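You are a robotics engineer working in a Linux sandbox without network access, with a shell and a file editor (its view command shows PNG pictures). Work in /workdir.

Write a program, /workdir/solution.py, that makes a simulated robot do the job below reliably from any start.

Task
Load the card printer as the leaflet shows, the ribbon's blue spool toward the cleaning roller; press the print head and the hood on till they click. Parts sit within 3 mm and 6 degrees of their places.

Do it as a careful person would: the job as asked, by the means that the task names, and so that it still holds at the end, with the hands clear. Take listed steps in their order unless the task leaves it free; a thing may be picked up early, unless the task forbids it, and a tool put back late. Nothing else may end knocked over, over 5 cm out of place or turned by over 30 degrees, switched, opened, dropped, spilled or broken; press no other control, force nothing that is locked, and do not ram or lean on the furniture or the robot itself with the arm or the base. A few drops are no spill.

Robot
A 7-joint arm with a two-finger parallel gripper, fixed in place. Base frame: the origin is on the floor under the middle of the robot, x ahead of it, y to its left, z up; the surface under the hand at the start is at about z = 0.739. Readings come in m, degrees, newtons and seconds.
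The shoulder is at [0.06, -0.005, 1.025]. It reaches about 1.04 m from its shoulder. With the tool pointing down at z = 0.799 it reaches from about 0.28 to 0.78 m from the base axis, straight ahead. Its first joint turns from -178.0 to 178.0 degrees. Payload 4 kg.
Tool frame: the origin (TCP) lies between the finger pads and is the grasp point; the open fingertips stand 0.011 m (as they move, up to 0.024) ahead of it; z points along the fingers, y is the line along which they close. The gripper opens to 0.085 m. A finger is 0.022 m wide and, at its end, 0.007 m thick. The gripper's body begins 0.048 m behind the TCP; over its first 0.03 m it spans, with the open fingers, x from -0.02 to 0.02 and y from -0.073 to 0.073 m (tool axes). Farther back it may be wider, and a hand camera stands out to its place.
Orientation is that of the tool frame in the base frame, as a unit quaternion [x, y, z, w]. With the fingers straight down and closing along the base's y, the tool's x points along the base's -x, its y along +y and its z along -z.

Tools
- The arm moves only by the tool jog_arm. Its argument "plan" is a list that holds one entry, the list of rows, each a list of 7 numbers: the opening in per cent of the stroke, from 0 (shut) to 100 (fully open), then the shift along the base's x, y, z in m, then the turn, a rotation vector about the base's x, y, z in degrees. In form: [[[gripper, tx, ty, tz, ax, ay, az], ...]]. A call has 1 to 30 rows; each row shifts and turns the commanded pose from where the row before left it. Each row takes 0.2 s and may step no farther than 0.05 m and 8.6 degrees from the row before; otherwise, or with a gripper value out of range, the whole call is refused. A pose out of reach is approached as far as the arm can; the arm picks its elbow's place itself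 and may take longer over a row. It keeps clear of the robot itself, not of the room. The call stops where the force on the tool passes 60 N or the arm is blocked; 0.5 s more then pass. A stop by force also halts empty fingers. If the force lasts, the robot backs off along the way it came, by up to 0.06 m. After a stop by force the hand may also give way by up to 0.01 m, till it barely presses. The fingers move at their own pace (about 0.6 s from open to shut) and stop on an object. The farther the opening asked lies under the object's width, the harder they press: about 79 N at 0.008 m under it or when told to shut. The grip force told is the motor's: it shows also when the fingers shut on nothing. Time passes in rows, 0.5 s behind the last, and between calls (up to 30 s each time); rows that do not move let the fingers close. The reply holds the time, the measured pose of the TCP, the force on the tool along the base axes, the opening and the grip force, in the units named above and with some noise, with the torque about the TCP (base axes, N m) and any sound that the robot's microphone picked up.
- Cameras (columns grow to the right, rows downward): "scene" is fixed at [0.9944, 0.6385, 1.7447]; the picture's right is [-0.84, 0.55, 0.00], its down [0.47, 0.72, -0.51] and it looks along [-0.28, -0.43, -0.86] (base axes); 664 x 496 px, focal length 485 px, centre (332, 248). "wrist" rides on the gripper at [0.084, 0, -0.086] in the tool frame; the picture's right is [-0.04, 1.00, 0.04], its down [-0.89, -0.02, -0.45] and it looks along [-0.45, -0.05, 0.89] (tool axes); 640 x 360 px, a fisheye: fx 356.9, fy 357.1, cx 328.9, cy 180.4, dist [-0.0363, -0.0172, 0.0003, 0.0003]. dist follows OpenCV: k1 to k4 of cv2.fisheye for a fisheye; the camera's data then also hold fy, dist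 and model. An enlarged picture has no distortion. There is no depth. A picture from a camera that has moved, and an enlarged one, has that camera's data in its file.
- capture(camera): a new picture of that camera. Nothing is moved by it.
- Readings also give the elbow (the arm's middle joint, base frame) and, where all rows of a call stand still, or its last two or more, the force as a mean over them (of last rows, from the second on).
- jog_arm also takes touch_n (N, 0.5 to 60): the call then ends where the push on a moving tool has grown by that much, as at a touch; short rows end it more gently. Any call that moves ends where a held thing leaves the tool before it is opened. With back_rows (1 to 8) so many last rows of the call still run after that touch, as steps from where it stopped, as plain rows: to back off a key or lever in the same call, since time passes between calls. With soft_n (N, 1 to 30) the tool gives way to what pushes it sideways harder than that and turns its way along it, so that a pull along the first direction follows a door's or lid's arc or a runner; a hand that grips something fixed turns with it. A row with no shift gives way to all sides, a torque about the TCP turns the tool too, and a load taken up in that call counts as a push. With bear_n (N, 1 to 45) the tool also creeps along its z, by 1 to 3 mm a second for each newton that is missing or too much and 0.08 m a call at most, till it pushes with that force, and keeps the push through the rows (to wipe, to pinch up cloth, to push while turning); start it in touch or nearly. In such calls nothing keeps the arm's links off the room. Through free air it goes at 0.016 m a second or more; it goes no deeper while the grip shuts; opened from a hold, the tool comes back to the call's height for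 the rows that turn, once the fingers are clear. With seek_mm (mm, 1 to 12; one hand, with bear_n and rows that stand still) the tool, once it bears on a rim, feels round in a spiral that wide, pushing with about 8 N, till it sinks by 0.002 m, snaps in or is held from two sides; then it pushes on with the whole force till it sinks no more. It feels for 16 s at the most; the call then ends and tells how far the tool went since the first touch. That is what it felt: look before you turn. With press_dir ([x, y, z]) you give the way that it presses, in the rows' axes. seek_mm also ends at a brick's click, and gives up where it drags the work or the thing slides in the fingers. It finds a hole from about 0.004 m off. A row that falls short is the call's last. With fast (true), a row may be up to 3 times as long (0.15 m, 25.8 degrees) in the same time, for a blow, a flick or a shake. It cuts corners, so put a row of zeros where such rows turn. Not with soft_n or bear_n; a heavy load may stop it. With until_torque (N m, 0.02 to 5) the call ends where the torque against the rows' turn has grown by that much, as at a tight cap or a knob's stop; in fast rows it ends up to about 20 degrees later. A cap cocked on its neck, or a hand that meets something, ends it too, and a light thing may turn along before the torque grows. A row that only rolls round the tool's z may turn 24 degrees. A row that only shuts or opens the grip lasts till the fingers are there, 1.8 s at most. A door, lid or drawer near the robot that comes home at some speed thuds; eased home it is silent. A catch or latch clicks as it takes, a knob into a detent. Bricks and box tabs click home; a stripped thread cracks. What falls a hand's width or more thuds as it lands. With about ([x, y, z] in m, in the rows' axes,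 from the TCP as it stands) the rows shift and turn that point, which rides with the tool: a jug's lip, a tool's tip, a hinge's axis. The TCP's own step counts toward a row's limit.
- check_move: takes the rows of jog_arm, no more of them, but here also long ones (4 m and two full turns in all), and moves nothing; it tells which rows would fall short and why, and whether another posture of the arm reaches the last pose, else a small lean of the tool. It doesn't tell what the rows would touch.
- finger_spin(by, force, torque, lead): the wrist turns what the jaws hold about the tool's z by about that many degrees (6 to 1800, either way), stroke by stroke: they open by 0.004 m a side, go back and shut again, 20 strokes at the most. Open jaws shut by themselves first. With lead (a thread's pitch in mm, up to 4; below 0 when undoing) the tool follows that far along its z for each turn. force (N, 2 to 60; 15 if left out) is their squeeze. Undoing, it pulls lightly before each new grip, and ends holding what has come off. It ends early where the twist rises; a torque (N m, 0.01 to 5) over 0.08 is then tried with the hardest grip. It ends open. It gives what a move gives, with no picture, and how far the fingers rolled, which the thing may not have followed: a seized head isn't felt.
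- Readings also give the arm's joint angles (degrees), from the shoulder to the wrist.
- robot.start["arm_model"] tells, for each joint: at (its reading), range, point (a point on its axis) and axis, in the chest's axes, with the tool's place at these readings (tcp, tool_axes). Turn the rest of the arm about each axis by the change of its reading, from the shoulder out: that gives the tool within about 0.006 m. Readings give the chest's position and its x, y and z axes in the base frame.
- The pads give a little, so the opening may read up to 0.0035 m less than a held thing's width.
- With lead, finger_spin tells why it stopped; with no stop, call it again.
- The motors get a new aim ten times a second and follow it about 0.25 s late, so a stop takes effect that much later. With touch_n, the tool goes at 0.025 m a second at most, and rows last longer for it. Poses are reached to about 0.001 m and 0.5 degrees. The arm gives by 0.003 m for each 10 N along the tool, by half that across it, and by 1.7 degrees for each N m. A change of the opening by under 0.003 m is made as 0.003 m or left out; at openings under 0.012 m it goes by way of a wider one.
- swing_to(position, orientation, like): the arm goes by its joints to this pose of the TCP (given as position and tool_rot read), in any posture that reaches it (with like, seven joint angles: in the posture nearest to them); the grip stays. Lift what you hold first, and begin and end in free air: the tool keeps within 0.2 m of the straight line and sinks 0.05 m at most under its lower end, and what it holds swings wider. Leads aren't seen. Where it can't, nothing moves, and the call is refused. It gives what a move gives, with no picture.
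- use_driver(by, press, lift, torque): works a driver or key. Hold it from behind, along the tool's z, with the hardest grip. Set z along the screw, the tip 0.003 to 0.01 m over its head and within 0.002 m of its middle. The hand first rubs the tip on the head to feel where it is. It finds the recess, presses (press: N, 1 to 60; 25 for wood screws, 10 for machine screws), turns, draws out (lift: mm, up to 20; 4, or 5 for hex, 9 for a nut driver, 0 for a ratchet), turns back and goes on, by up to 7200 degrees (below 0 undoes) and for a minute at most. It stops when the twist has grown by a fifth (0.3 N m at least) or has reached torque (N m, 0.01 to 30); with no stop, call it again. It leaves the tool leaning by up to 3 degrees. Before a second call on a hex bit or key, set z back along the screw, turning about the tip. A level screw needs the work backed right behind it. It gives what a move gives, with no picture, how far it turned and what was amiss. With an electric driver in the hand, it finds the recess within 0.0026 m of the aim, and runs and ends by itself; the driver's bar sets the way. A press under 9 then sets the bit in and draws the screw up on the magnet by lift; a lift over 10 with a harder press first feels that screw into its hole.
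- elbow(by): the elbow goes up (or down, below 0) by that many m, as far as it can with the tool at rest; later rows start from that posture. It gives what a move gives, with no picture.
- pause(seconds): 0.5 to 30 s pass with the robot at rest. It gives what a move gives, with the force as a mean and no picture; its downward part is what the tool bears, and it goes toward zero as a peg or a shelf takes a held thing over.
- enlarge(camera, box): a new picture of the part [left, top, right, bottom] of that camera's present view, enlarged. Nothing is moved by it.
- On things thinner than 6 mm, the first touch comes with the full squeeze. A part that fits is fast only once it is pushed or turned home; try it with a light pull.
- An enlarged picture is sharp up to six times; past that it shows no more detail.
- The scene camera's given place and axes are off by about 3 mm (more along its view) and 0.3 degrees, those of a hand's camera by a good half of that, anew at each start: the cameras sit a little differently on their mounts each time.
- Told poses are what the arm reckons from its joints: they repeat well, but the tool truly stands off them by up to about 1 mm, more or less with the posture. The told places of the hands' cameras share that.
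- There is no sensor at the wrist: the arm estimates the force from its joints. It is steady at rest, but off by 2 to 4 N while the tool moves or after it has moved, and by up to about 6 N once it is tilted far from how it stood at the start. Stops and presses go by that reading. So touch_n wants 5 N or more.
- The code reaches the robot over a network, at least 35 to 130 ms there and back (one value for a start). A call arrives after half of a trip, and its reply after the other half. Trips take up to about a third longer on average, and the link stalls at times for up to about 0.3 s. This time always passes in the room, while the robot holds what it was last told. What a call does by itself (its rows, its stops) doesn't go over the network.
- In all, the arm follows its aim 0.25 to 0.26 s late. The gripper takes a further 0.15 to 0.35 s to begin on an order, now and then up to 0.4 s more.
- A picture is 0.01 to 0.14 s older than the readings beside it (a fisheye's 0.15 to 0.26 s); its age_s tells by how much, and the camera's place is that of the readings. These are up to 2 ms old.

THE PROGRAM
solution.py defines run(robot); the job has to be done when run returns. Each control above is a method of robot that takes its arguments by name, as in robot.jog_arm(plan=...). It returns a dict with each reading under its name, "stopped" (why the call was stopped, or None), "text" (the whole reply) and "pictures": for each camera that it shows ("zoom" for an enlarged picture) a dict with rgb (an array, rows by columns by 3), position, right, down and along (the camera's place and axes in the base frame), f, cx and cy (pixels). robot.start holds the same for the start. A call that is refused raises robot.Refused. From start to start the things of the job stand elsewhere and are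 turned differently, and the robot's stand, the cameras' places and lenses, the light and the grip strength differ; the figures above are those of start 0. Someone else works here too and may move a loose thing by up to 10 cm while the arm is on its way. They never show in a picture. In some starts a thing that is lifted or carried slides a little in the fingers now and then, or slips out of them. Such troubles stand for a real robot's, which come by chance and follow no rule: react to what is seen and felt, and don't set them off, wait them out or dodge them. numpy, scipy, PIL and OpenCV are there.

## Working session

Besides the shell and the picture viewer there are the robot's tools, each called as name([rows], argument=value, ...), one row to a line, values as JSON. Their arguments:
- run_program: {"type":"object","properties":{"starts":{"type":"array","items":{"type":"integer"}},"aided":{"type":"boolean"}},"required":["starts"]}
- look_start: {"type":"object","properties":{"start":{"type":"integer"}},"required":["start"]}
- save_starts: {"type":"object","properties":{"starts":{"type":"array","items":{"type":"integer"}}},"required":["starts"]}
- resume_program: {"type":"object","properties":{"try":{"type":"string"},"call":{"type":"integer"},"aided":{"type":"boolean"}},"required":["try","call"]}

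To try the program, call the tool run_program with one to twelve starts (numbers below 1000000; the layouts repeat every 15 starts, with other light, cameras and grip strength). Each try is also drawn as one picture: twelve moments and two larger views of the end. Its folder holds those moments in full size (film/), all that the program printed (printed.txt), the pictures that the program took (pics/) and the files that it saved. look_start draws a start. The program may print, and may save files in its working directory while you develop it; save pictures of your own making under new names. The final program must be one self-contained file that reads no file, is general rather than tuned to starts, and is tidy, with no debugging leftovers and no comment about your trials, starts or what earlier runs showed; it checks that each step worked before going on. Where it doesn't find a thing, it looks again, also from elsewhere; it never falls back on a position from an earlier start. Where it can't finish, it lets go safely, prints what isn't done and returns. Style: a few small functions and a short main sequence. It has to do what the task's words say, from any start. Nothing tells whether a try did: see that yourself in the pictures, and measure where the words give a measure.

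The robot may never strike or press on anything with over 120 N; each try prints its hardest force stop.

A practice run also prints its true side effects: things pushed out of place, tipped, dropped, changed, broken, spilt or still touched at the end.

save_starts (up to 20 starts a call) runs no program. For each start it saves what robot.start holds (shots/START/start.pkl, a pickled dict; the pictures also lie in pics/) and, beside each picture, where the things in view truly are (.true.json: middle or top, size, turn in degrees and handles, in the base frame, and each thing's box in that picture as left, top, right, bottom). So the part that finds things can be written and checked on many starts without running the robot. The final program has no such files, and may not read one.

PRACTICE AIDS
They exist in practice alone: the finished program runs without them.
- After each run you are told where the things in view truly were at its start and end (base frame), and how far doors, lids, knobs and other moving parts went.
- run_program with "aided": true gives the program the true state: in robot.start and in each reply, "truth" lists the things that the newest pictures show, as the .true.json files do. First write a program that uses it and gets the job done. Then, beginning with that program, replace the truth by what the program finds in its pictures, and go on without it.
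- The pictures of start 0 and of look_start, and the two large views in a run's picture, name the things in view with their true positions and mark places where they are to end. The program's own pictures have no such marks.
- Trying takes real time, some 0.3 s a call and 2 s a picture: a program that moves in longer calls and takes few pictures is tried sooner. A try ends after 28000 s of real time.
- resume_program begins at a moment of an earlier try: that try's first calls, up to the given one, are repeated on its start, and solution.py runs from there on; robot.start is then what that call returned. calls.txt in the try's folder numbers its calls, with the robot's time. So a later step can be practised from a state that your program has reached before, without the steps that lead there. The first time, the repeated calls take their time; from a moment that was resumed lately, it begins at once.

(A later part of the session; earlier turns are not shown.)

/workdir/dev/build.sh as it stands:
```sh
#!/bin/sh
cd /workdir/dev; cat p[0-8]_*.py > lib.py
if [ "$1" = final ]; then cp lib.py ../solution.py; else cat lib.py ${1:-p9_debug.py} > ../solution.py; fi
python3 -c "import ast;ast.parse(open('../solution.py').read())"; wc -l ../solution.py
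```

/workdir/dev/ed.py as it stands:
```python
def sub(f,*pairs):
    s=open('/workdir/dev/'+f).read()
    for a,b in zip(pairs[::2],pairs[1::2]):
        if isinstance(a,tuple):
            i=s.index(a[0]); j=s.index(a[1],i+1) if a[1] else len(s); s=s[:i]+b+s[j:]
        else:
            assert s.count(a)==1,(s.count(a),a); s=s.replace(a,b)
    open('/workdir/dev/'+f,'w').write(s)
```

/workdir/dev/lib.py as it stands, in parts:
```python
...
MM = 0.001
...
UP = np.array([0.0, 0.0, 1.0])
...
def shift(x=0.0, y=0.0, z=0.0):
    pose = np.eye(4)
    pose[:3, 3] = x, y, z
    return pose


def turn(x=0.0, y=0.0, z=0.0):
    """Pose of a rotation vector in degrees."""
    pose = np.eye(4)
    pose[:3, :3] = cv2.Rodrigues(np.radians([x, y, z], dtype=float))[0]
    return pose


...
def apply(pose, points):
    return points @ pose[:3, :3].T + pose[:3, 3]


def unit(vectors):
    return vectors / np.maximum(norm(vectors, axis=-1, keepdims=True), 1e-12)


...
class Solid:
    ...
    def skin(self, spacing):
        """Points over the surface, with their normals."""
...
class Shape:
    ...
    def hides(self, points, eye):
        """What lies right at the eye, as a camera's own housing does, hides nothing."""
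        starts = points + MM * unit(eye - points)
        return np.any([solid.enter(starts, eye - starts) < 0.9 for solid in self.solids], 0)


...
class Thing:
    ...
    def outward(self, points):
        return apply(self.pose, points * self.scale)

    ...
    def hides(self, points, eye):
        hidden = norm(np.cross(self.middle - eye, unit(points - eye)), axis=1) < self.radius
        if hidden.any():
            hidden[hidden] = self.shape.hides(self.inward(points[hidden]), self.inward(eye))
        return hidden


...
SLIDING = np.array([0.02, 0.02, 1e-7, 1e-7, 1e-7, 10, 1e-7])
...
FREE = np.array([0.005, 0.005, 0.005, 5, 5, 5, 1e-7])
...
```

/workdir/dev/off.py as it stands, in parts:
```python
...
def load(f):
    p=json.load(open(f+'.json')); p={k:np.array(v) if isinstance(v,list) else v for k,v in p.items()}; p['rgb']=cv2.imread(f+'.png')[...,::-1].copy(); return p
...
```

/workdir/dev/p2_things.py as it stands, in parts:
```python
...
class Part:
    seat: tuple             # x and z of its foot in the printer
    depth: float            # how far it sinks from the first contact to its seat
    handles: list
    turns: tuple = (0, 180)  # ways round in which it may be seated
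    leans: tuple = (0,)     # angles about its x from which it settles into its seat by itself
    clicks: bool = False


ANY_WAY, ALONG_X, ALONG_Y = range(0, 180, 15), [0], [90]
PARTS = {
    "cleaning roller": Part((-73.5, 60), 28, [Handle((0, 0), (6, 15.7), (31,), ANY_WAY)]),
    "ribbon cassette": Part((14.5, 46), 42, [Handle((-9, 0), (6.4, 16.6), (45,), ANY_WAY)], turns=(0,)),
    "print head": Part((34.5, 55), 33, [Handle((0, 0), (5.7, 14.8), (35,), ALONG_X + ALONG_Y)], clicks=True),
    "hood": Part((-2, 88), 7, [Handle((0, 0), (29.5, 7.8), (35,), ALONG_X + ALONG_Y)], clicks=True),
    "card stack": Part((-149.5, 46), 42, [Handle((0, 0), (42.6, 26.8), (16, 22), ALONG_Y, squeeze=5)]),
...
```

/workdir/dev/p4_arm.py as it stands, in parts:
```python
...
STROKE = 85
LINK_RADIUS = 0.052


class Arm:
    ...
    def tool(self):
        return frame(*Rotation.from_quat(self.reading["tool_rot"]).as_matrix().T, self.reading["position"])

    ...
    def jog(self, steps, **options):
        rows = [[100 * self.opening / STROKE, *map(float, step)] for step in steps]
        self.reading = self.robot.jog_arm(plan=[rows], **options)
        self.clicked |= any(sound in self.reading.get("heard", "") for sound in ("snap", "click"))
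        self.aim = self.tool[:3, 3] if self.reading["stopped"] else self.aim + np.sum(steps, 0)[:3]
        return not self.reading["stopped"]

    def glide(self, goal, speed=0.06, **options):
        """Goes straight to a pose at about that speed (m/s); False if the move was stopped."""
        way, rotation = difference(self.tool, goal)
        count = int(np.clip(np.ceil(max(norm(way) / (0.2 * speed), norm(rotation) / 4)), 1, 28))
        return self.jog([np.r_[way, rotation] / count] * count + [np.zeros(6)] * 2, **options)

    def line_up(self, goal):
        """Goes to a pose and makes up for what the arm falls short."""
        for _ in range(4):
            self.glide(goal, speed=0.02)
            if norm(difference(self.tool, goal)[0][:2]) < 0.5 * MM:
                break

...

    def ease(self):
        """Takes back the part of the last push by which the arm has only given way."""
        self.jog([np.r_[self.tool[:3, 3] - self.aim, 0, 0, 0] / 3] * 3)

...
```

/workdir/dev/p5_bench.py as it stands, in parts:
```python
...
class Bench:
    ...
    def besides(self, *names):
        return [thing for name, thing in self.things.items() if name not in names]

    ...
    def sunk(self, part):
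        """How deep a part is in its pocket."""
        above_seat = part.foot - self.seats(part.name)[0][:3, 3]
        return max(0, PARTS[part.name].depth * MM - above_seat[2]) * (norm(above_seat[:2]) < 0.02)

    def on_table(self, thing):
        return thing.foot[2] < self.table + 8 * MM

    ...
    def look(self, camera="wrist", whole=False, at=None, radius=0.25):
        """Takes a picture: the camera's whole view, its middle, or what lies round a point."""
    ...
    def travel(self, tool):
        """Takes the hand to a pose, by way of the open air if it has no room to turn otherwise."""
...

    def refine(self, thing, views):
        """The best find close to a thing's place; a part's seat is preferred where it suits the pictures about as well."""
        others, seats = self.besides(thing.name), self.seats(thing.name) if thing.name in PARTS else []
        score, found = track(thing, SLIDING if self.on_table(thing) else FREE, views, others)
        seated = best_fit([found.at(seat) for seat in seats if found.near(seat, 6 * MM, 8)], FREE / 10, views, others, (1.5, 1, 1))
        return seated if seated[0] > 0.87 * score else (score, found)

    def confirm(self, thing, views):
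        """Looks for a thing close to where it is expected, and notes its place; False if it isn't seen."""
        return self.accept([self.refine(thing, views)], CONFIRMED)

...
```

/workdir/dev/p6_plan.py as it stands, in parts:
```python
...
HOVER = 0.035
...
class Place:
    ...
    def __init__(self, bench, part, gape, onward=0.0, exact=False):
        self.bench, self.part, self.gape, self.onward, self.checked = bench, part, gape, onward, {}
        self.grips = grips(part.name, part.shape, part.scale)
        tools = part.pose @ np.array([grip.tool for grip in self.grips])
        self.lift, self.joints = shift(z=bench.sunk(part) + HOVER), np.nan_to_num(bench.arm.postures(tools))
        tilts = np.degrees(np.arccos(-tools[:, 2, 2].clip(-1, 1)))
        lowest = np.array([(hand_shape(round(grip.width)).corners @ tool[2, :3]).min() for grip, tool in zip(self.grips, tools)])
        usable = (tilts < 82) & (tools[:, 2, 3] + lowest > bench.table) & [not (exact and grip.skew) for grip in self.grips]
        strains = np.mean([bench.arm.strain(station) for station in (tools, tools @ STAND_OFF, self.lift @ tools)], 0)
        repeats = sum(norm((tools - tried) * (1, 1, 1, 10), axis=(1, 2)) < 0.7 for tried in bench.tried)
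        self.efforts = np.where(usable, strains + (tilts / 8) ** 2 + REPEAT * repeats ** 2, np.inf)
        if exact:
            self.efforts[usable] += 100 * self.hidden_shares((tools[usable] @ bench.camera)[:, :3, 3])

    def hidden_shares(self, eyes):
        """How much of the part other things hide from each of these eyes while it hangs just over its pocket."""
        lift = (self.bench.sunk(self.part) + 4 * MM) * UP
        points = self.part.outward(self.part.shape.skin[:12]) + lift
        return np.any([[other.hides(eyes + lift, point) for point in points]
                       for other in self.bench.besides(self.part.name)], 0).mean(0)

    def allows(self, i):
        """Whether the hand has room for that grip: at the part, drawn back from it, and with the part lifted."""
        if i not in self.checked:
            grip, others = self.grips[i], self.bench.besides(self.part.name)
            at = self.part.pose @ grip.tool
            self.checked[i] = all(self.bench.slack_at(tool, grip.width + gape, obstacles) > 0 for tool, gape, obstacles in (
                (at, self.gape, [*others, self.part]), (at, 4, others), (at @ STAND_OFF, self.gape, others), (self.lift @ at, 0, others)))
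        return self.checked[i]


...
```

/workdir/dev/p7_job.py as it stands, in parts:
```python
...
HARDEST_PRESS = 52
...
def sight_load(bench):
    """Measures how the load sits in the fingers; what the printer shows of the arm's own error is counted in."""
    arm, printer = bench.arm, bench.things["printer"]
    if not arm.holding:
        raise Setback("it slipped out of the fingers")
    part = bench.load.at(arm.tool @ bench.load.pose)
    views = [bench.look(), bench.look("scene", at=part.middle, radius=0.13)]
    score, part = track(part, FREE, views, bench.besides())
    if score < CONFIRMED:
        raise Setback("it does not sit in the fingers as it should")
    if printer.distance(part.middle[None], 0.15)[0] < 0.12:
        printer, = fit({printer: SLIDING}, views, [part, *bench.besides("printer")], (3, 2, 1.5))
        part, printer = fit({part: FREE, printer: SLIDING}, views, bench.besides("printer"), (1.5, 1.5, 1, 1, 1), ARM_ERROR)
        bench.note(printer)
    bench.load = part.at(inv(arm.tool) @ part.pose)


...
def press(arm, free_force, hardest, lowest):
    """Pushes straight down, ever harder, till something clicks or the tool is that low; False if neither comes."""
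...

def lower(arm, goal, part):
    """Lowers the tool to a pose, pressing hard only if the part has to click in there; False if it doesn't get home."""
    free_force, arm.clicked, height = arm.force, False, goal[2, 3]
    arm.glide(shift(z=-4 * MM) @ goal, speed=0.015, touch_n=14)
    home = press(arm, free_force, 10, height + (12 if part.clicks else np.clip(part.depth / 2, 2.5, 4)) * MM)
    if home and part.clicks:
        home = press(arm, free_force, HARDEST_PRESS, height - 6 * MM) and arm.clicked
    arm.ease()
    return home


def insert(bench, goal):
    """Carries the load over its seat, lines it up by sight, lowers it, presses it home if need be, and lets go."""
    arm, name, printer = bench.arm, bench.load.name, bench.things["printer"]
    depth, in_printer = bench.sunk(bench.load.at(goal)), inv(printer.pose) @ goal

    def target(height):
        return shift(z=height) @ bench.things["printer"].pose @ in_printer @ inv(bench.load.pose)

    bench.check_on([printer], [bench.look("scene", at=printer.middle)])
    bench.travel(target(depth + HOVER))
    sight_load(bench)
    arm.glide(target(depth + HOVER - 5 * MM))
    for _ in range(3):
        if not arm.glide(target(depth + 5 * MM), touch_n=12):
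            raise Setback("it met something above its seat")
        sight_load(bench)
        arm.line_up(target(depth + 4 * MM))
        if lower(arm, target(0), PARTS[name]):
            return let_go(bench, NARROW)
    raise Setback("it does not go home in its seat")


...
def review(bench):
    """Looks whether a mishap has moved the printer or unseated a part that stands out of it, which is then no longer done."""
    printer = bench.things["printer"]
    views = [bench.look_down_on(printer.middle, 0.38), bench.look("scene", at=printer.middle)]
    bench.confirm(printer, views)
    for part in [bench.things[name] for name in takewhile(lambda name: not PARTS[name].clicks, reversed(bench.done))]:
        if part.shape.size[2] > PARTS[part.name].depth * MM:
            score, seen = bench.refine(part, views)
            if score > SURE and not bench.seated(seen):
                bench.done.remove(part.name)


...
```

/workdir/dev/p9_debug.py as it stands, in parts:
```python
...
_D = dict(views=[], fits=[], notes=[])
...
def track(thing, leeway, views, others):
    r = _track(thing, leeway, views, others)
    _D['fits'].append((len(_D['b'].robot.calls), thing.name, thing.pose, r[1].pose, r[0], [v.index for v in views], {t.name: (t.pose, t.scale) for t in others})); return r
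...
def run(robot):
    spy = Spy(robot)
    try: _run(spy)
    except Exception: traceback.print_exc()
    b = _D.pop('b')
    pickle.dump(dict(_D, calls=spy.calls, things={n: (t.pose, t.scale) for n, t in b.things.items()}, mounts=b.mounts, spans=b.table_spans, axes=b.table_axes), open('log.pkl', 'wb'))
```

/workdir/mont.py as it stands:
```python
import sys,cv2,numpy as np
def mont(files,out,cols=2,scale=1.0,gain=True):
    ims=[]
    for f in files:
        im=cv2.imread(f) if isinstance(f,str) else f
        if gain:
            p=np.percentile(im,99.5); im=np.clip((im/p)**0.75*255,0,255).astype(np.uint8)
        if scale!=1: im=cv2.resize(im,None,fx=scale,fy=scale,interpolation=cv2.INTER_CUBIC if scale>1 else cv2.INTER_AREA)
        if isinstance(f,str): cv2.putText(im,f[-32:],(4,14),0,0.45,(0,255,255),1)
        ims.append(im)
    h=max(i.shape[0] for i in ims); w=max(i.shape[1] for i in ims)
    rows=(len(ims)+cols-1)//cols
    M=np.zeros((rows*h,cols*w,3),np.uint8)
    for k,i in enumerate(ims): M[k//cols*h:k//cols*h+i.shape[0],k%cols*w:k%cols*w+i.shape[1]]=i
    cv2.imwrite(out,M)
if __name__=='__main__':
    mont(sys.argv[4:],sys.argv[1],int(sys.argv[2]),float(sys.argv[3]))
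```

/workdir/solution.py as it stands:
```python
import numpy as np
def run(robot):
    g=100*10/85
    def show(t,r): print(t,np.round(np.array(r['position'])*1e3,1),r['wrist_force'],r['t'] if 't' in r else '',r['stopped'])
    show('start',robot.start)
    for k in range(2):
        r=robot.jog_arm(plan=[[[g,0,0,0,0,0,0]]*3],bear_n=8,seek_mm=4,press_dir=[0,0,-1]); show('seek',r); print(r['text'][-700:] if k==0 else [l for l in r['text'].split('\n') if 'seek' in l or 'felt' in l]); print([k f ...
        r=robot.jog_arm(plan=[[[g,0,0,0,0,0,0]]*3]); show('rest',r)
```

```bash
cd /workdir/dev && export OMP_NUM_THREADS=1 && cat > /tmp/e.py <<'EOF'
import sys; sys.path.insert(0,'/workdir/dev')
from ed import sub
sub('p5_bench.py',('    def refine(self','    def confirm'),
'''    def refine(self, thing, views):
        return track(thing, SLIDING if self.on_table(thing) else FREE, views, self.besides(thing.name))

''')
sub('p2_things.py','    clicks: bool = False\n','    latch: float = 0        # how far above its seat a latch holds it, till it is pressed and clicks\n',
'(35,), ALONG_X + ALONG_Y)], clicks=True),\n    "hood"','(35,), ALONG_X + ALONG_Y)], latch=8),\n    "hood"',
'clicks=True','latch=2')
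sub('p4_arm.py','    def ease(self):','''    def feel_round(self):
        """Bears down lightly and circles, so that a load that rests on a rim drops into its pocket."""
        self.jog([np.zeros(6)] * 3, bear_n=8, seek_mm=4, press_dir=[0, 0, -1])
        self.aim = self.tool[:3, 3] - GIVE * max(self.reading["wrist_force"][2], 0) * UP

    def ease(self):''','LINK_RADIUS = 0.052\n','LINK_RADIUS = 0.052\nGIVE = 0.3 * MM         # for each newton along the tool\n')
sub('p6_plan.py','''            self.efforts[usable] += 100 * self.hidden_shares((tools[usable] @ bench.camera)[:, :3, 3])
''','''            self.efforts[usable] += self.sight_costs((tools[usable] @ bench.camera)[:, :3, 3])
''',('    def hidden_shares','    def allows'),
'''    def sight_costs(self, eyes):
        """For a part that hangs just over its pocket, an eye should see all of it, and from another side than the scene camera."""
        lift = (self.bench.sunk(self.part) + 4 * MM) * UP
        points = self.part.outward(self.part.shape.skin[:12]) + lift
        hidden = np.any([[other.hides(eyes + lift, point) for point in points] for other in self.bench.besides(self.part.name)], 0)
        scene_eye = self.bench.robot.start["pictures"]["scene"]["position"]
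        alike = unit(eyes - self.part.middle) @ unit(scene_eye - self.part.middle)
        return 100 * hidden.mean(0) + 25 * np.maximum(alike, 0) ** 4

''')
sub('p7_job.py',('def lower(','def insert('),
'''def lower(arm, goal, part, doubt):
    """Lowers the tool to a pose, pressing hard only if the part has to click in there; False if it doesn't get home.

    The hand feels round if the part may have stopped on the rim, given that the pose may be too high by doubt.
    """
    free_force, arm.clicked, height = arm.force, False, goal[2, 3] + part.latch * MM
    arm.glide(shift(z=-4 * MM) @ goal, speed=0.015, touch_n=14)
    if not press(arm, free_force, 8, height + part.depth / 3 * MM - doubt):
        arm.ease()
        arm.feel_round()
    home = press(arm, free_force, 10, height + (8 if part.latch else np.clip(part.depth / 2, 2.5, 4)) * MM)
    if home and part.latch:
        home = press(arm, free_force, HARDEST_PRESS, goal[2, 3] - 6 * MM) and arm.clicked
    arm.ease()
    return home


''',
'''    bench.travel(target(depth + HOVER))
''','''    height_as_picked = target(0)[2, 3]
    bench.travel(target(depth + HOVER))
''',
'''        if lower(arm, target(0), PARTS[name]):''','''        if lower(arm, target(0), PARTS[name], np.clip(target(0)[2, 3] - height_as_picked, 0, 4 * MM)):''')
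s=open('/workdir/dev/p7_job.py').read().replace('].clicks','].latch'); open('/workdir/dev/p7_job.py','w').write(s)
EOF
python3 /tmp/e.py; grep -n "clicks" p[0-8]*.py; cat > p9_off.txt <<'EOF'
_lower=lower
def lower(arm, goal, part, doubt):
    a=np.random.default_rng(len(arm.robot.calls)).uniform(0,360); off=shift(*turn(z=a)[:3,0]*2.8*MM)
    arm.line_up(off@arm.tool); n=len(arm.robot.calls); r=_lower(arm, off@goal, part, doubt)
    sk=[c[2] for c in arm.robot.calls[n:] if 'seek_mm' in c[1]]
    print(_D['b'].load.name[-7:], r, f'doubt {doubt*1e3:.1f} end', ((arm.tool[:3,3]-goal[:3,3])*1e3).round(1), [(x['stopped'] or '')[18:40] for x in sk]); return r
EOF
cat p9_debug.py p9_off.txt > /tmp/p9d.py; ./build.sh /tmp/p9d.py
```

```text
p2_things.py:64:    latch: float = 0        # how far above its seat a latch holds it, till it is pressed and clicks
p7_job.py:87:    """Pushes straight down, ever harder, till something clicks or the tool is that low; False if neither comes."""
1489 ../solution.py
```

run_program(starts=[37,36,32,31])

```text
start 37: the program ran to its end; ended at 627 s after 319 calls; force stops 0; side effects: none; picture: runs/028_start37/film.png
truly, at the start (base frame, m): cleaning roller middle [0.534, -0.291, 0.758], turned 7.0 degrees; ribbon cassette middle [0.717, 0.551, 0.766], turned -142.0 degrees; blank card stack middle [0.478, -0.023, 0.752], turned 117.0 degrees; card weight middle [0.719, -0.099, 0.747], turned -13.0 degrees; card catcher middle [0.54, 0.451, 0.751], turned 72.0 degrees; print head middle [0.467, -0.281, 0.742], turned -160.0 degrees; printer hood middle [0.363, 0.461, 0.762], turned -41.0 degrees; card printer leaflet middle [0.297, -0.004, 0.86], turned 87.0 degrees; card printer middle [0.592, 0.171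, 0.781], turned 121.0 degrees
truly, at the end (base frame, m): blank card stack middle [0.668, 0.043, 0.799], turned 121.0 degrees; card weight middle [0.668, 0.043, 0.832], turned -59.0 degrees; card catcher middle [0.514, 0.303, 0.767], turned 121.0 degrees; printer hood middle [0.593, 0.17, 0.851], turned -59.0 degrees; card printer middle [0.592, 0.171, 0.781], turned 121.0 degrees
 roller True doubt 0.4 end [0.4 0.6 0.9] ['it sank and bears agai']
assette True doubt 0.5 end [ 0.5 -0.6 -0.3] ['it sank and bears agai']
nt head True doubt 0.3 end [ 0.4 -0.2  0.3] []
hood True doubt 0.3 end [-0.4  0.2 -0.2] []
d stack True doubt 0.0 end [-0.7 -0.   0.3] []
 weight True doubt 0.0 end [-0.8 -1.1  0.6] ['']
catcher True doubt 0.3 end [ 0.5 -0.1 -0.1] []
The printer is loaded.

start 36: the program ran to its end; ended at 695 s after 351 calls; force stops 0; side effects: none; picture: runs/028_start36/film.png
truly, at the start (base frame, m): cleaning roller middle [0.616, 0.243, 0.774], turned -76.0 degrees; ribbon cassette middle [0.82, -0.364, 0.782], turned -134.0 degrees; blank card stack middle [0.783, 0.13, 0.768], turned -51.0 degrees; card weight middle [0.779, -0.099, 0.763], turned -1.0 degrees; card catcher middle [0.641, -0.368, 0.767], turned 8.0 degrees; print head middle [0.492, 0.166, 0.758], turned -33.0 degrees; printer hood middle [0.467, -0.454, 0.778], turned -169.0 degrees; card printer middle [0.61, -0.09, 0.797], turned -70.0 degrees
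truly, at the end (base frame, m): blank card stack middle [0.558, 0.054, 0.815], turned -70.0 degrees; card weight middle [0.558, 0.054, 0.849], turned 109.0 degrees; card catcher middle [0.663, -0.237, 0.783], turned 110.0 degrees; printer hood middle [0.609, -0.088, 0.869], turned -70.0 degrees; card printer middle [0.61, -0.09, 0.797], turned -70.0 degrees
 roller True doubt 0.3 end [0.2 0.1 0.5] ['it sank and bears agai']
assette True doubt 0.5 end [-0.   0.3 -0. ] ['it sank and bears agai']
nt head True doubt 0.3 end [0.2 0.3 0.5] []
hood True doubt 4.0 end [-0.4  0.6  0.7] ['it sank and bears agai']
d stack True doubt 0.0 end [ 0.2 -0.3 -0.6] ['']
 weight True doubt 3.0 end [ 0.8 -0.   0.1] ['']
catcher True doubt 0.8 end [-0.3  0.5  1.1] []
The printer is loaded.

start 32: the program ran to its end; ended at 989 s after 543 calls; force stops 0; side effects: none; picture: runs/028_start32/film.png
truly, at the start (base frame, m): cleaning roller middle [0.591, -0.458, 0.767], turned -25.0 degrees; ribbon cassette middle [0.659, 0.427, 0.775], turned 147.0 degrees; blank card stack middle [0.464, -0.003, 0.76], turned -97.0 degrees; card weight middle [0.837, 0.21, 0.755], turned 98.0 degrees; card catcher middle [0.661, -0.315, 0.759], turned 102.0 degrees; print head middle [0.48, -0.232, 0.75], turned 138.0 degrees; printer hood middle [0.466, 0.188, 0.771], turned 84.0 degrees; card printer middle [0.663, 0.012, 0.79], turned 104.0 degrees; card printer leaflet middle [0.31, -0.138, 0.875], turned 87.0 degrees
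truly, at the end (base frame, m): blank card stack middle [0.696, -0.138, 0.808], turned 103.0 degrees; card weight middle [0.696, -0.137, 0.842], turned -77.0 degrees; card catcher middle [0.627, 0.164, 0.776], turned 103.0 degrees; printer hood middle [0.662, 0.009, 0.861], turned 103.0 degrees; card printer middle [0.661, 0.011, 0.79], turned 103.0 degrees
 roller True doubt 4.0 end [ 0.2  0.2 -1.2] ['it sank and bears agai']
assette True doubt 0.2 end [ 1.1 -0.2 -0. ] ['it sank and bears agai']
nt head False doubt 0.2 end [ 3.1 -0.6  4.7] []
nt head False doubt 0.0 end [ 0.  -1.5  7.9] []
nt head True doubt 0.0 end [-1.2  0.4  1.1] []
hood True doubt 0.9 end [-0.4 -0.1 -0.7] []
d stack False doubt 0.0 end [-0.5  3.1 17.6] ['it sank and bears agai']
d stack False doubt 1.2 end [-0.9  4.3 15.2] ['it sank and bears agai']
d stack False doubt 2.8 end [-1.2  5.2 12.5] ['']
card stack: it does not go home in its seat
d stack True doubt 0.0 end [ 0.6 -0.6 -0.5] ['it sank and bears agai']
card weight: the arm was stopped on its way: the held thing left the tool; the commanded pose is now the measured one
 weight True doubt 1.5 end [-1.6  0.7  2.1] ['it sank and bears agai']
card weight: it does not sit in its place
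 weight True doubt 2.5 end [1.1 0.1 0.7] ['']
catcher True doubt 1.6 end [-0.3 -0.1 -3.1] ['']
The printer is loaded.

start 31: the program ran to its end; ended at 904 s after 475 calls; force stops 0; side effects: none; picture: runs/028_start31/film.png
truly, at the start (base frame, m): cleaning roller middle [0.763, -0.152, 0.766], turned -63.0 degrees; ribbon cassette middle [0.587, 0.497, 0.773], turned -48.0 degrees; blank card stack middle [0.605, -0.142, 0.76], turned 16.0 degrees; card weight middle [0.544, 0.103, 0.755], turned 154.0 degrees; card catcher middle [0.831, 0.33, 0.759], turned 108.0 degrees; print head middle [0.66, -0.357, 0.751], turned 28.0 degrees; printer hood middle [0.5, 0.287, 0.77], turned -113.0 degrees; card printer leaflet middle [0.366, -0.049, 0.866], turned 91.0 degrees; print head rest middle [0.579, -0.247, 0.751], turned 48.0 degrees; card printer middle [0.705, 0.149, 0.787], turned 96.0 degrees
truly, at the end (base frame, m): blank card stack middle [0.713, 0.005, 0.803], turned 94.0 degrees; card weight middle [0.712, 0.005, 0.834], turned 94.0 degrees; card catcher middle [0.694, 0.286, 0.774], turned 94.0 degrees; printer hood middle [0.703, 0.142, 0.852], turned -86.0 degrees; card printer middle [0.703, 0.144, 0.787], turned 94.0 degrees
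 roller True doubt 4.0 end [ 0.2 -0.   0.1] ['it sank and bears agai']
ribbon cassette: it no longer lies where it was seen
assette True doubt 0.0 end [-0.6 -0.9  0.5] []
nt head False doubt 4.0 end [ 4.4 -0.2  3.5] []
nt head False doubt 3.6 end [0.9 3.  7.7] []
nt head True doubt 2.7 end [ 0.3 -1.2 -0.5] []
hood True doubt 0.0 end [ 0.9 -0.1  1. ] []
d stack True doubt 0.3 end [-0.9 -0.5  1.7] []
 weight True doubt 0.0 end [-7.6 -4.2  0.5] ['']
card weight: it does not sit in its place
catcher False doubt 1.3 end [5.9 0.4 5.8] ['']
catcher True doubt 1.3 end [ 1.  -0.3  0.1] ['it sank and bears agai']
The printer is loaded.
```

```bash
cd /workdir/dev && export OMP_NUM_THREADS=1 && cat > /tmp/e.py <<'EOF'
import sys; sys.path.insert(0,'/workdir/dev')
from ed import sub
sub('p7_job.py',('def lower(','def insert('),
'''def lower(arm, goal, part, doubt):
    """Lowers the tool to a pose, pressing hard only if the part has to click in there; False if it doesn't get home.

    The hand feels round if the part may have stopped on the rim, given that the pose may be too high by doubt.
    """
    free_force, arm.clicked, height = arm.force, False, goal[2, 3]

    def goes_home(within):
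        home = press(arm, free_force, 10, height + part.latch * MM + within)
        if home and part.latch:
            home = press(arm, free_force, HARDEST_PRESS, height - 6 * MM) and arm.clicked
        arm.ease()
        return home

    arm.glide(shift(z=-4 * MM) @ goal, speed=0.015, touch_n=14)
    if goes_home(4 * MM if part.latch else min(4 * MM, part.depth / 3 * MM - doubt)):
        return True
    arm.feel_round()
    return goes_home(min(4, 0.6 * part.depth) * MM)


''',
'''    views = [bench.look(), bench.look("scene", at=part.middle, radius=0.13)]
    if not (bench.confirm''','''    views = [bench.look(), bench.look("scene", at=part.middle, radius=0.13)]
    bench.confirm(bench.things["printer"], views)
    if not (bench.confirm''')
sub('p9_debug.py',"    b = _D.pop('b')\n","""    b = _D.pop('b')
    last, o = {}, {}
    for c in spy.calls:
        T = c[2].get('truth') or []
        for t in (T['things'] if isinstance(T, dict) else T): last[t['name']] = t
        for t in (T['things'] if isinstance(T, dict) else T):
            n = {'blank card stack': 'card stack', 'printer hood': 'hood'}.get(t['name'], t['name']); P = last.get('card printer')
            if n in PARTS and P:
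                e = apply(inv(turn(z=P['yaw'])), np.array(t['centre']) - P['centre']) + (0, 0, (P['size'][2] - t['size'][2]) / 2) - np.array([PARTS[n].seat[0], 0, PARTS[n].seat[1]]) * MM * b.scale
                o[n] = f"{n[-6:]} {e[0] * 1e3:.0f},{e[1] * 1e3:.0f},{e[2] * 1e3:.0f}/{(t['yaw'] - P['yaw'] + 90) % (360 if 'ribbon' in n else 180) - 90:.0f},{t['tilt']}".replace('-0', '0')
    print('AUDIT', *o.values(), 'seeks', [i for i, c in enumerate(spy.calls, 1) if 'seek_mm' in c[1]], 'maxF', max(round(norm(c[2].get('wrist_force', 0))) for c in spy.calls))
""")
EOF
python3 /tmp/e.py; ./build.sh
```

```text
1498 ../solution.py
```

run_program(starts=[43,44,45,46,47,48], aided=true)

```text
start 43: the program ran to its end; ended at 585 s after 333 calls; force stops 0; side effects: none; picture: runs/029_start43/film.png
truly, at the start (base frame, m): cleaning roller middle [0.676, -0.247, 0.764], turned -1.0 degrees; ribbon cassette middle [0.45, 0.402, 0.771], turned -172.0 degrees; blank card stack middle [0.566, 0.504, 0.758], turned -69.0 degrees; card weight middle [0.778, -0.116, 0.753], turned 103.0 degrees; card catcher middle [0.546, -0.196, 0.757], turned 179.0 degrees; print head middle [0.659, -0.417, 0.749], turned 80.0 degrees; printer hood middle [0.356, 0.257, 0.768], turned -171.0 degrees; card printer leaflet middle [0.366, -0.116, 0.865], turned 84.0 degrees; print head rest middle [0.575, -0.279, 0.764], turned 87.0 degrees; card printer middle [0.642, 0.075, 0.785], turned 68.0 degrees
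truly, at the end (base frame, m): blank card stack middle [0.591, -0.055, 0.801], turned -112.0 degrees; card weight middle [0.591, -0.055, 0.832], turned 68.0 degrees; card catcher middle [0.696, 0.208, 0.772], turned -112.0 degrees; printer hood middle [0.642, 0.073, 0.85], turned 68.0 degrees; card printer middle [0.642, 0.075, 0.785], turned 68.0 degrees
The printer is loaded.
AUDIT roller 0,-1,0/1,0 ssette 1,-1,-1/0,0  stack 1,-1,-1/0,0 weight 1,-1,0/0,0 atcher 0,0,0/0,0 t head 0,-1,0/0,0 hood 0,-1,0/0,0 seeks [] maxF 29

start 44: the program ran to its end; ended at 650 s after 378 calls; force stops 0; side effects: none; picture: runs/029_start44/film.png
truly, at the start (base frame, m): cleaning roller middle [0.397, -0.237, 0.76], turned 110.0 degrees; ribbon cassette middle [0.489, 0.585, 0.768], turned -17.0 degrees; blank card stack middle [0.777, -0.052, 0.754], turned -105.0 degrees; card weight middle [0.619, -0.289, 0.749], turned 79.0 degrees; card catcher middle [0.59, 0.472, 0.753], turned -150.0 degrees; print head middle [0.478, -0.019, 0.744], turned -10.0 degrees; printer hood middle [0.371, 0.426, 0.764], turned -173.0 degrees; card printer leaflet middle [0.321, 0.011, 0.859], turned 96.0 degrees; card printer middle [0.652, 0.203, 0.783], turned 150.0 degrees
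truly, at the end (base frame, m): blank card stack middle [0.784, 0.128, 0.801], turned 150.0 degrees; card weight middle [0.784, 0.128, 0.834], turned 150.0 degrees; card catcher middle [0.519, 0.281, 0.769], turned -30.0 degrees; printer hood middle [0.654, 0.202, 0.854], turned 150.0 degrees; card printer middle [0.652, 0.203, 0.783], turned 150.0 degrees
ribbon cassette: it no longer lies where it was seen
card weight: the arm was stopped on its way: the held thing left the tool; the commanded pose is now the measured one
The printer is loaded.
AUDIT roller -1,-1,0/0,0 ssette 0,-1,0/0,0  stack 0,-1,0/0,0 weight 0,-1,0/0,0 atcher -1,-1,0/0,0 t head 0,-1,0/0,0 hood 0,0,0/0,0 seeks [] maxF 32

start 45: the program ran to its end; ended at 606 s after 308 calls; force stops 0; side effects: none; picture: runs/029_start45/film.png
truly, at the start (base frame, m): cleaning roller middle [0.701, -0.131, 0.765], turned -118.0 degrees; ribbon cassette middle [0.704, 0.598, 0.773], turned -156.0 degrees; blank card stack middle [0.513, -0.125, 0.759], turned 173.0 degrees; card weight middle [0.822, 0.33, 0.754], turned -168.0 degrees; card catcher middle [0.695, -0.294, 0.758], turned 100.0 degrees; print head middle [0.51, 0.018, 0.749], turned -29.0 degrees; printer hood middle [0.469, 0.399, 0.769], turned -129.0 degrees; card printer leaflet middle [0.343, 0.055, 0.863], turned 88.0 degrees; card printer middle [0.678, 0.147, 0.788], turned 108.0 degrees
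truly, at the end (base frame, m): blank card stack middle [0.717, -0.001, 0.805], turned -74.0 degrees; card weight middle [0.717, 0.0, 0.839], turned 106.0 degrees; card catcher middle [0.633, 0.295, 0.774], turned 106.0 degrees; printer hood middle [0.676, 0.143, 0.858], turned -74.0 degrees; card printer middle [0.675, 0.145, 0.788], turned 106.0 degrees; card printer leaflet middle [0.343, 0.055, 0.863], turned 88.0 degrees
print head: it did not come up with the hand
The printer is loaded.
AUDIT roller 1,-1,0/0,0 ssette 0,-1,0/0,0  stack 0,0,-1/0,0 weight 1,0,0/0,0 atcher 1,-1,0/0,0 t head 0,-1,0/0,0 hood 0,0,-1/0,0 seeks [223, 263] maxF 21

start 46: the program ran to its end; ended at 1763 s after 1571 calls; force stops 0; side effects: none; picture: runs/029_start46/film.png
truly, at the start (base frame, m): cleaning roller middle [0.763, -0.152, 0.766], turned -63.0 degrees; ribbon cassette middle [0.587, 0.497, 0.773], turned -48.0 degrees; blank card stack middle [0.605, -0.142, 0.76], turned 16.0 degrees; card weight middle [0.544, 0.103, 0.755], turned 154.0 degrees; card catcher middle [0.831, 0.33, 0.759], turned 108.0 degrees; print head middle [0.661, -0.357, 0.751], turned 28.0 degrees; printer hood middle [0.5, 0.287, 0.77], turned -113.0 degrees; card printer leaflet middle [0.366, -0.049, 0.866], turned 91.0 degrees; card printer middle [0.705, 0.149, 0.787], turned 96.0 degrees; print head rest middle [0.579, -0.247, 0.751], turned 48.0 degrees
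truly, at the end (base frame, m): cleaning roller middle [0.712, 0.081, 0.822], turned -84.0 degrees; ribbon cassette middle [0.704, 0.163, 0.816], turned 96.0 degrees; blank card stack middle [0.605, -0.142, 0.76], turned 16.0 degrees; card weight middle [0.544, 0.103, 0.755], turned 154.0 degrees; card catcher middle [0.831, 0.33, 0.759], turned 108.0 degrees; print head middle [0.562, -0.381, 0.751], turned 1.0 degrees; printer hood middle [0.5, 0.287, 0.77], turned -113.0 degrees
 all(self.swing(posture) for posture in np.linspace(self.joints, joints, 3)[1:])
               ~~~~~~~~~~^^^^^^^^^
  File "solution.py", line 761, in swing
    return all(self.swing(posture) for posture in np.linspace(self.joints, joints, 3)[1:])
  File "solution.py", line 761, in <genexpr>
    return all(self.swing(posture) for posture in np.linspace(self.joints, joints, 3)[1:])
               ~~~~~~~~~~^^^^^^^^^
  File "solution.py", line 761, in swing
    return all(self.swing(posture) for posture in np.linspace(self.joints, joints, 3)[1:])
  File "solution.py", line 761, in <genexpr>
    return all(self.swing(posture) for posture in np.linspace(self.joints, joints, 3)[1:])
               ~~~~~~~~~~^^^^^^^^^
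  File "solution.py", line 760, in swing
    return self.glide(tool)
           ~~~~~~~~~~^^^^^^
  File "solution.py", line 776, in glide
    return self.jog([np.r_[way, rotation] / count] * count + [np.zeros(6)] * 2, **options)
           ~~~~~~~~^^^^^^^^^^^^^^^^^^^^^^^^^^^^^^^^^^^^^^^^^^^^^^^^^^^^^^^^^^^^^^^^^^^^^^^
  File "solution.py", line 767, in jog
    self.reading = self.robot.jog_arm(plan=[rows], **options)
                   ~~~~~~~~~~~~~~~~~~^^^^^^^^^^^^^^^^^^^^^^^^
  File "solution.py", line 1462, in call
    try: r = getattr(s._r, name)(**k)
             ~~~~~~~~~~~~~~~~~~~^^^^^
    ~~~~~~~~~^^^^^^^^^^^^^^^^^^^^^^^^^^^^^^^^^^^^^^^^^^^^^^^^^^^^^^^^^^^^^^^^^^^^^^^^^^^^^^^^^^^^
    for chunk in iterable:
                 ^^^^^^^^
    yield from _iterencode_dict(o, _current_indent_level)
    yield from chunks
    chunks = _iterencode_list(value, _current_indent_level)
RecursionError: maximum recursion depth exceeded
AUDIT roller 0,0,0/0,0 ssette 0,0,-1/0,0  stack -139,130,-44/-80,0 weight 111,165,-79/58,0 atcher 24,-144,-15/12,0 t head -544,198,-68/85,88 hood 161,189,-82/-29,0 seeks [] maxF 5

start 47: the program ran to its end; ended at 16 s after 8 calls; force stops 0; side effects: none; picture: runs/029_start47/film.png
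truly, at the start (base frame, m): cleaning roller middle [0.59, -0.458, 0.767], turned -25.0 degrees; ribbon cassette middle [0.66, 0.427, 0.775], turned 147.0 degrees; blank card stack middle [0.464, -0.003, 0.76], turned -97.0 degrees; card weight middle [0.837, 0.21, 0.755], turned 98.0 degrees; card catcher middle [0.661, -0.315, 0.759], turned 102.0 degrees; print head middle [0.478, -0.231, 0.75], turned 138.0 degrees; printer hood middle [0.466, 0.188, 0.771], turned 84.0 degrees; card printer leaflet middle [0.31, -0.138, 0.875], turned 87.0 degrees; card printer middle [0.663, 0.012, 0.79], turned 104.0 degrees
truly, at the end (base frame, m): cleaning roller middle [0.59, -0.458, 0.767], turned -25.0 degrees; ribbon cassette middle [0.66, 0.427, 0.775], turned 147.0 degrees; blank card stack middle [0.464, -0.003, 0.76], turned -97.0 degrees; card weight middle [0.837, 0.21, 0.755], turned 98.0 degrees; card catcher middle [0.661, -0.315, 0.759], turned 102.0 degrees; printer hood middle [0.466, 0.188, 0.771], turned 84.0 degrees; card printer leaflet middle [0.301, -0.148, 0.875], turned 86.0 degrees; card printer middle [0.663, 0.012, 0.79], turned 104.0 degrees; print head rest middle [0.497, -0.434, 0.75], turned 90.0 degrees
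survey: the arm was stopped on its way: the arm was blocked (upper arm on something outside); the commanded pose is now the measured one
survey: the arm was stopped on its way: the arm was blocked (upper arm on something outside); the commanded pose is now the measured one
survey: the arm was stopped on its way: the arm was blocked (upper arm on something outside); the commanded pose is now the measured one
Not done: cleaning roller, ribbon cassette, print head, hood, card stack, card weight, card catcher
AUDIT roller -366,185,-58/51,0 ssette 389,-97,-45/43,0  stack 180,197,-46/-21,0 weight 297,-217,-83/-6,0 atcher -466,81,-16/-2,0 t head -225,238,-73/34,88 hood 220,149,-86/-20,0 seeks [] maxF 4

start 48: the program ran to its end; ended at 638 s after 341 calls; force stops 0; side effects: none; picture: runs/029_start48/film.png
truly, at the start (base frame, m): cleaning roller middle [0.698, -0.286, 0.77], turned 78.0 degrees; ribbon cassette middle [0.762, 0.323, 0.778], turned 7.0 degrees; blank card stack middle [0.473, 0.026, 0.764], turned 113.0 degrees; card weight middle [0.626, -0.387, 0.759], turned 178.0 degrees; card catcher middle [0.639, 0.369, 0.763], turned 95.0 degrees; print head middle [0.519, -0.29, 0.754], turned 38.0 degrees; printer hood middle [0.384, 0.267, 0.774], turned -58.0 degrees
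truly, at the end (base frame, m): blank card stack middle [0.662, -0.18, 0.81], turned -79.0 degrees; card weight middle [0.662, -0.18, 0.843], turned 100.0 degrees; card catcher middle [0.607, 0.12, 0.779], turned 101.0 degrees; printer hood middle [0.634, -0.033, 0.863], turned -79.0 degrees; card printer middle [0.634, -0.031, 0.792], turned 101.0 degrees
card weight: the arm was stopped on its way: the held thing left the tool; the commanded pose is now the measured one
The printer is loaded.
AUDIT roller -1,0,0/-1,0 ssette 0,-1,0/0,0  stack 0,1,0/0,0 weight 0,1,0/-1,0 atcher -1,-2,1/0,0 t head 0,-1,0/0,0 hood 0,0,0/0,0 seeks [] maxF 23
```

```bash
cd /workdir/dev && export OMP_NUM_THREADS=1 && cat > js.py <<'EOF'
from u import *
import glob
d=pickle.load(open(glob.glob(f'/workdir/runs/{sys.argv[1]}*')[0]+'/log.pkl','rb'))
for i,(n,k,rep,st) in enumerate(d['calls'],1):
    if int(sys.argv[2])<=i<=int(sys.argv[3]) and n!='enlarge':
        print(i,n,np.round(k['like']).astype(int) if 'like' in k else '', np.round(rep['joint angles']).astype(int) if 'position' in rep else rep['text'][:230], np.round(rep.get('position',0),3), np.round(rep.get('elbow',0),2), (rep.get('stopped') or '')[:40])
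    for c,t in d['notes']:
        if c==i and int(sys.argv[2])<=i<=int(sys.argv[3]): print('  ',t[:90])
EOF
python3 js.py 029_start47 1 8; head -c 600 ../runs/029_start46/printed.txt; python3 - <<'EOF'
import pickle
d=pickle.load(open('/workdir/runs/029_start46/log.pkl','rb'))
print([i for i,c in enumerate(d['calls'],1) if 'REFUSED' in c[2]['text']][:5])
EOF
```

```text
1 jog_arm  [126 -42  76  79  42 107 141] [ 0.459 -0.026  1.13 ] [ 0.23 -0.22  1.34] 
2 swing_to [126 -84  76  79  42 107 141] [125 -77  79  80  41 106 143] [ 0.465 -0.036  0.956] [ 0.3  -0.33  1.12] the arm was blocked (upper arm on someth
3 jog_arm  [129 -53  94  58  18 117 155] [ 0.466 -0.036  1.13 ] [ 0.28 -0.25  1.28] 
4 swing_to [129 -95  94  58  18 117 155] [129 -77  99  58  14 117 158] [ 0.476 -0.051  0.993] [ 0.33 -0.31  1.13] the arm was blocked (upper arm on someth
5 jog_arm  [131 -66 118  56   0 117 169] [ 0.476 -0.052  1.024] [ 0.32 -0.28  1.2 ] 
6 swing_to [131 -96 118  56   0 117 169] [131 -80 118  56   0 118 169] [ 0.47  -0.046  0.947] [ 0.34 -0.3   1.1 ] the arm was blocked (upper arm on someth
7 swing_to [ 131 -100  118   56    0  118  169] REFUSED it found no way there; nothing moved 0 0 
8 jog_arm  [132 -78 122  57  -2 117 172] [ 0.469 -0.046  0.949] [ 0.35 -0.3   1.12] stopped in row 3: the arm was blocked (u
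ribbon cassette: it no longer lies where it was seen
print head: there is no clear way for the arm
Traceback (most recent call last):
  File "solution.py", line 756, in swing
    self.reading = self.robot.swing_to(position=tool[:3, 3].tolist(), like=joints.tolist(),
                   ~~~~~~~~~~~~~~~~~~~^^^^^^^^^^^^^^^^^^^^^^^^^^^^^^^^^^^^^^^^^^^^^^^^^^^^^
  File "solution.py", line 14[160, 162, 186, 188, 189]
```

save_starts(starts=[46,47])

```text
shots/46: start.pkl, pics/000_scene.true.json, pics/000_wrist.true.json
shots/47: start.pkl, pics/000_scene.true.json, pics/000_wrist.true.json
```

```bash
cd /workdir/dev && export OMP_NUM_THREADS=1 && python3 js.py 029_start46 138 194 | awk '!(/jog_arm/ && prev==$3$4$5$6$7$8$9) {print} {prev=$3$4$5$6$7$8$9}' | cut -c1-150; python3 - <<'EOF'
import pickle,glob,numpy as np
for f in sorted(glob.glob('/workdir/shots/*/start.pkl'),key=lambda f:int(f.split('/')[-2])):
    s=pickle.load(open(f,'rb')); j=np.round(s['joint angles']).astype(int)
    if abs(j[2])>45 or j[1]<5: print(f.split('/')[-2],j,np.round(s['position'],2))
EOF
```

```text
138 jog_arm  [ -33   66    2   45   -5   67 -117] [ 0.643 -0.365  0.768] [ 0.38 -0.21  1.19] 
139 jog_arm  [ -32   66    2   45   -5   67 -117] [ 0.643 -0.365  0.768] [ 0.38 -0.21  1.19] 
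140 jog_arm  [ -33   64    2   43   -6   71 -117] [ 0.643 -0.365  0.804] [ 0.38 -0.21  1.21] 
141 swing_to [ -33   59    0   46   -3   74 -118] [ -32   59    3   46   -6   74 -117] [ 0.63  -0.355  0.854] [ 0.36 -0.2   1.24] 
142 swing_to [ -40   51    0   73   -4   52 -138] [ -39   51    2   73   -6   52 -136] [ 0.54  -0.379  0.803] [ 0.31 -0.21  1.29] 
143 jog_arm  [ -39   52    2   72   -6   52 -136] [ 0.54  -0.379  0.802] [ 0.31 -0.21  1.29] 
   SIGHT in hand [-0.11  0.15 -0.41] [0.02 0.47 0.18] printer [0. 0.] 0.00
146 jog_arm  [ -39   53    2   74   -7   49 -135] [ 0.54  -0.38   0.784] [ 0.32 -0.21  1.28] 
147 jog_arm  [ -39   54    2   75   -8   47 -134] [ 0.539 -0.381  0.767] [ 0.32 -0.22  1.27] 
148 jog_arm  [ -39   54    2   74   -8   47 -134] [ 0.539 -0.38   0.767] [ 0.32 -0.22  1.27] 
149 jog_arm  [ -39   54    2   74   -7   48 -134] [ 0.539 -0.38   0.767] [ 0.32 -0.22  1.27] 
150 jog_arm  [ -39   49    4   73   -8   54 -134] [ 0.533 -0.381  0.828] [ 0.3 -0.2  1.3] 
151 swing_to [ -41   43    0   65   -4   68 -138] [ -40   43    1   66   -5   68 -137] [ 0.533 -0.38   0.927] [ 0.28 -0.19  1.33] 
152 swing_to [ -41   13    0   65   -4   68 -138] [ -38   13    5   65   -6   68 -136] [ 0.508 -0.359  1.244] [ 0.13 -0.06  1.44] 
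153 swing_to [-40   2   0  87  -5  45  14] [-47   2  -8  86  -4  45  13] [ 0.498 -0.337  1.237] [ 0.07 -0.02  1.44] 
154 swing_to [-40  22   0  87  -5  45  14] [-40  22   0  87  -5  46  14] [ 0.528 -0.362  1.035] [ 0.18 -0.11  1.41] 
155 swing_to [-40  28   0  97  -8  29  17] [-41  28  -1  97  -7  29  16] [ 0.527 -0.363  0.934] [ 0.21 -0.14  1.39] 
156 jog_arm  [-41  28  -1  97  -7  29  16] [ 0.527 -0.363  0.935] [ 0.21 -0.14  1.39] 
   PLAN print head w28 c37 tilt 50>40 goal [ 0.48 -0.36  0.74]
159 jog_arm  [-41  28  -1  97  -7  29  16] [ 0.527 -0.363  0.935] [ 0.21 -0.14  1.39] 
160 swing_to [-41 -14  -1  97  -7  29  16] REFUSED it found no way there; nothing moved 0 0 
161 swing_to [-41   7  -1  97  -7  29  16] [-40   7   0  97  -7  29  16] [ 0.522 -0.358  1.153] [ 0.1  -0.04  1.44] 
162 swing_to [-41 -14  -1  97  -7  29  16] REFUSED it found no way there; nothing moved 0 0 
163 jog_arm  [-19 -15  14  98  10  29   2] [ 0.458 -0.303  1.353] [-0.04  0.03  1.43] 
164 swing_to [-64  -6   0 110  97 -44 -46] [-57  -6   7 110  97 -44 -46] [ 0.459 -0.331  1.287] [0.03 0.03 1.44] 
165 swing_to [-64  36   0 110  97 -44 -46] [-63  36   2 110  96 -45 -46] [ 0.483 -0.38   0.904] [ 0.17 -0.22  1.36] 
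166 swing_to [-64  49   0 111  82 -45 -26] [-65  50   0 111  83 -45 -26] [ 0.482 -0.38   0.804] [ 0.19 -0.29  1.3 ] 
167 jog_arm  [-65  49   0 111  83 -45 -26] [ 0.482 -0.38   0.804] [ 0.19 -0.29  1.3 ] 
169 jog_arm  [-60  56  -2 106  75 -42 -22] [ 0.529 -0.379  0.766] [ 0.23 -0.3   1.26] 
171 jog_arm  [-60  56  -2 106  75 -42 -23] [ 0.528 -0.38   0.766] [ 0.23 -0.3   1.26] 
173 jog_arm  [-60  51  -2 107  80 -40 -29] [ 0.528 -0.381  0.802] [ 0.22 -0.29  1.29] 
175 swing_to [-59  51   0 107  79 -42 -29] [-59  51   0 107  80 -42 -29] [ 0.529 -0.38   0.801] [ 0.22 -0.28  1.29] 
176 jog_arm  [-59  51   0 107  80 -42 -29] [ 0.529 -0.38   0.801] [ 0.22 -0.28  1.29] 
   SIGHT in hand [-0.36 -0.22  0.01] [ 0.16 -2.63 -0.21] printer [0. 0.] 0.00
179 jog_arm  [-61  55  -1 107  74 -45 -21] [ 0.527 -0.38   0.781] [ 0.22 -0.3   1.27] 
180 jog_arm  [-61  57  -1 107  73 -46 -19] [ 0.53  -0.38   0.765] [ 0.23 -0.31  1.25] stopped in row 9: the force on the tool 
183 jog_arm  [-65  51   0 112  79 -48 -21] [ 0.482 -0.379  0.802] [ 0.19 -0.3   1.29] 
184 swing_to [-65  38   0 112  92 -47 -40] [-65  38   1 112  92 -47 -40] [ 0.482 -0.378  0.902] [ 0.16 -0.23  1.36] 
185 swing_to [-65  -4   0 112  92 -47 -40] [-63  -4   2 112  92 -46 -40] [ 0.46  -0.332  1.281] [0.04 0.03 1.44] 
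186 swing_to [-40 -14   0  96  -7  29  17] REFUSED it found no way there; nothing moved 0 0 
187 swing_to [-51  -9   1 104  42  -8 -12] [-50  -9   2 104  39  -8  -8] [ 0.423 -0.421  1.419] [0.01 0.05 1.44] 
188 swing_to [-40 -14   0  96  -7  29  17] REFUSED it found no way there; nothing moved 0 0 
189 swing_to [-45 -11   1 100  16  11   4] REFUSED it found no way there; nothing moved 0 0 
190 swing_to [-47 -10   2 102  27   1  -2] REFUSED it found no way there; nothing moved 0 0 
191 jog_arm  [-121  -18  -48  101   87  -25  -74] [ 0.418 -0.416  1.411] [0.12 0.12 1.42] 
192 swing_to [-45 -11   1 100  16  11   4] REFUSED it found no way there; nothing moved 0 0 
193 swing_to [-83 -14 -24 101  51  -7 -35] [-83 -14 -24 101  50  -8 -34] [ 0.388 -0.409  1.48 ] [0.04 0.11 1.43] 
194 swing_to [-45 -11   1 100  16  11   4] REFUSED it found no way there; nothing moved 0 0 
2 [ -43    2    4   91    0   87 -133] [ 0.29 -0.24  1.12]
3 [-39  33 -86  78  33  98 139] [0.46 0.06 1.12]
11 [-20  15 -56  92  12  80 143] [0.4  0.15 1.07]
13 [ 52   3   0  91   0  85 127] [0.26 0.27 1.11]
14 [-29  24 -65  88  22  82 143] [0.45 0.1  1.06]
16 [-29  32 -64  78  28  87 147] [0.51 0.06 1.06]
18 [ 49   3  -3  90   0  86 128] [0.27 0.27 1.12]
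22 [123 -49  77  94  48  97 135] [ 0.46 -0.04  1.04]
23 [-19  16 -55  85  13  86 144] [0.41 0.15 1.1 ]
25 [-26  22 -62  79  19  91 146] [0.45 0.11 1.11]
39 [  53   32   97   87  -32   96 -138] [ 0.45 -0.03  1.1 ]
43 [  14   25   46   83  -18   79 -147] [ 0.5  -0.13  1.03]
46 [-22  35 -55  79  29  80 148] [0.54 0.07 1.01]
47 [124 -50  78  96  48  95 134] [ 0.46 -0.03  1.03]
```

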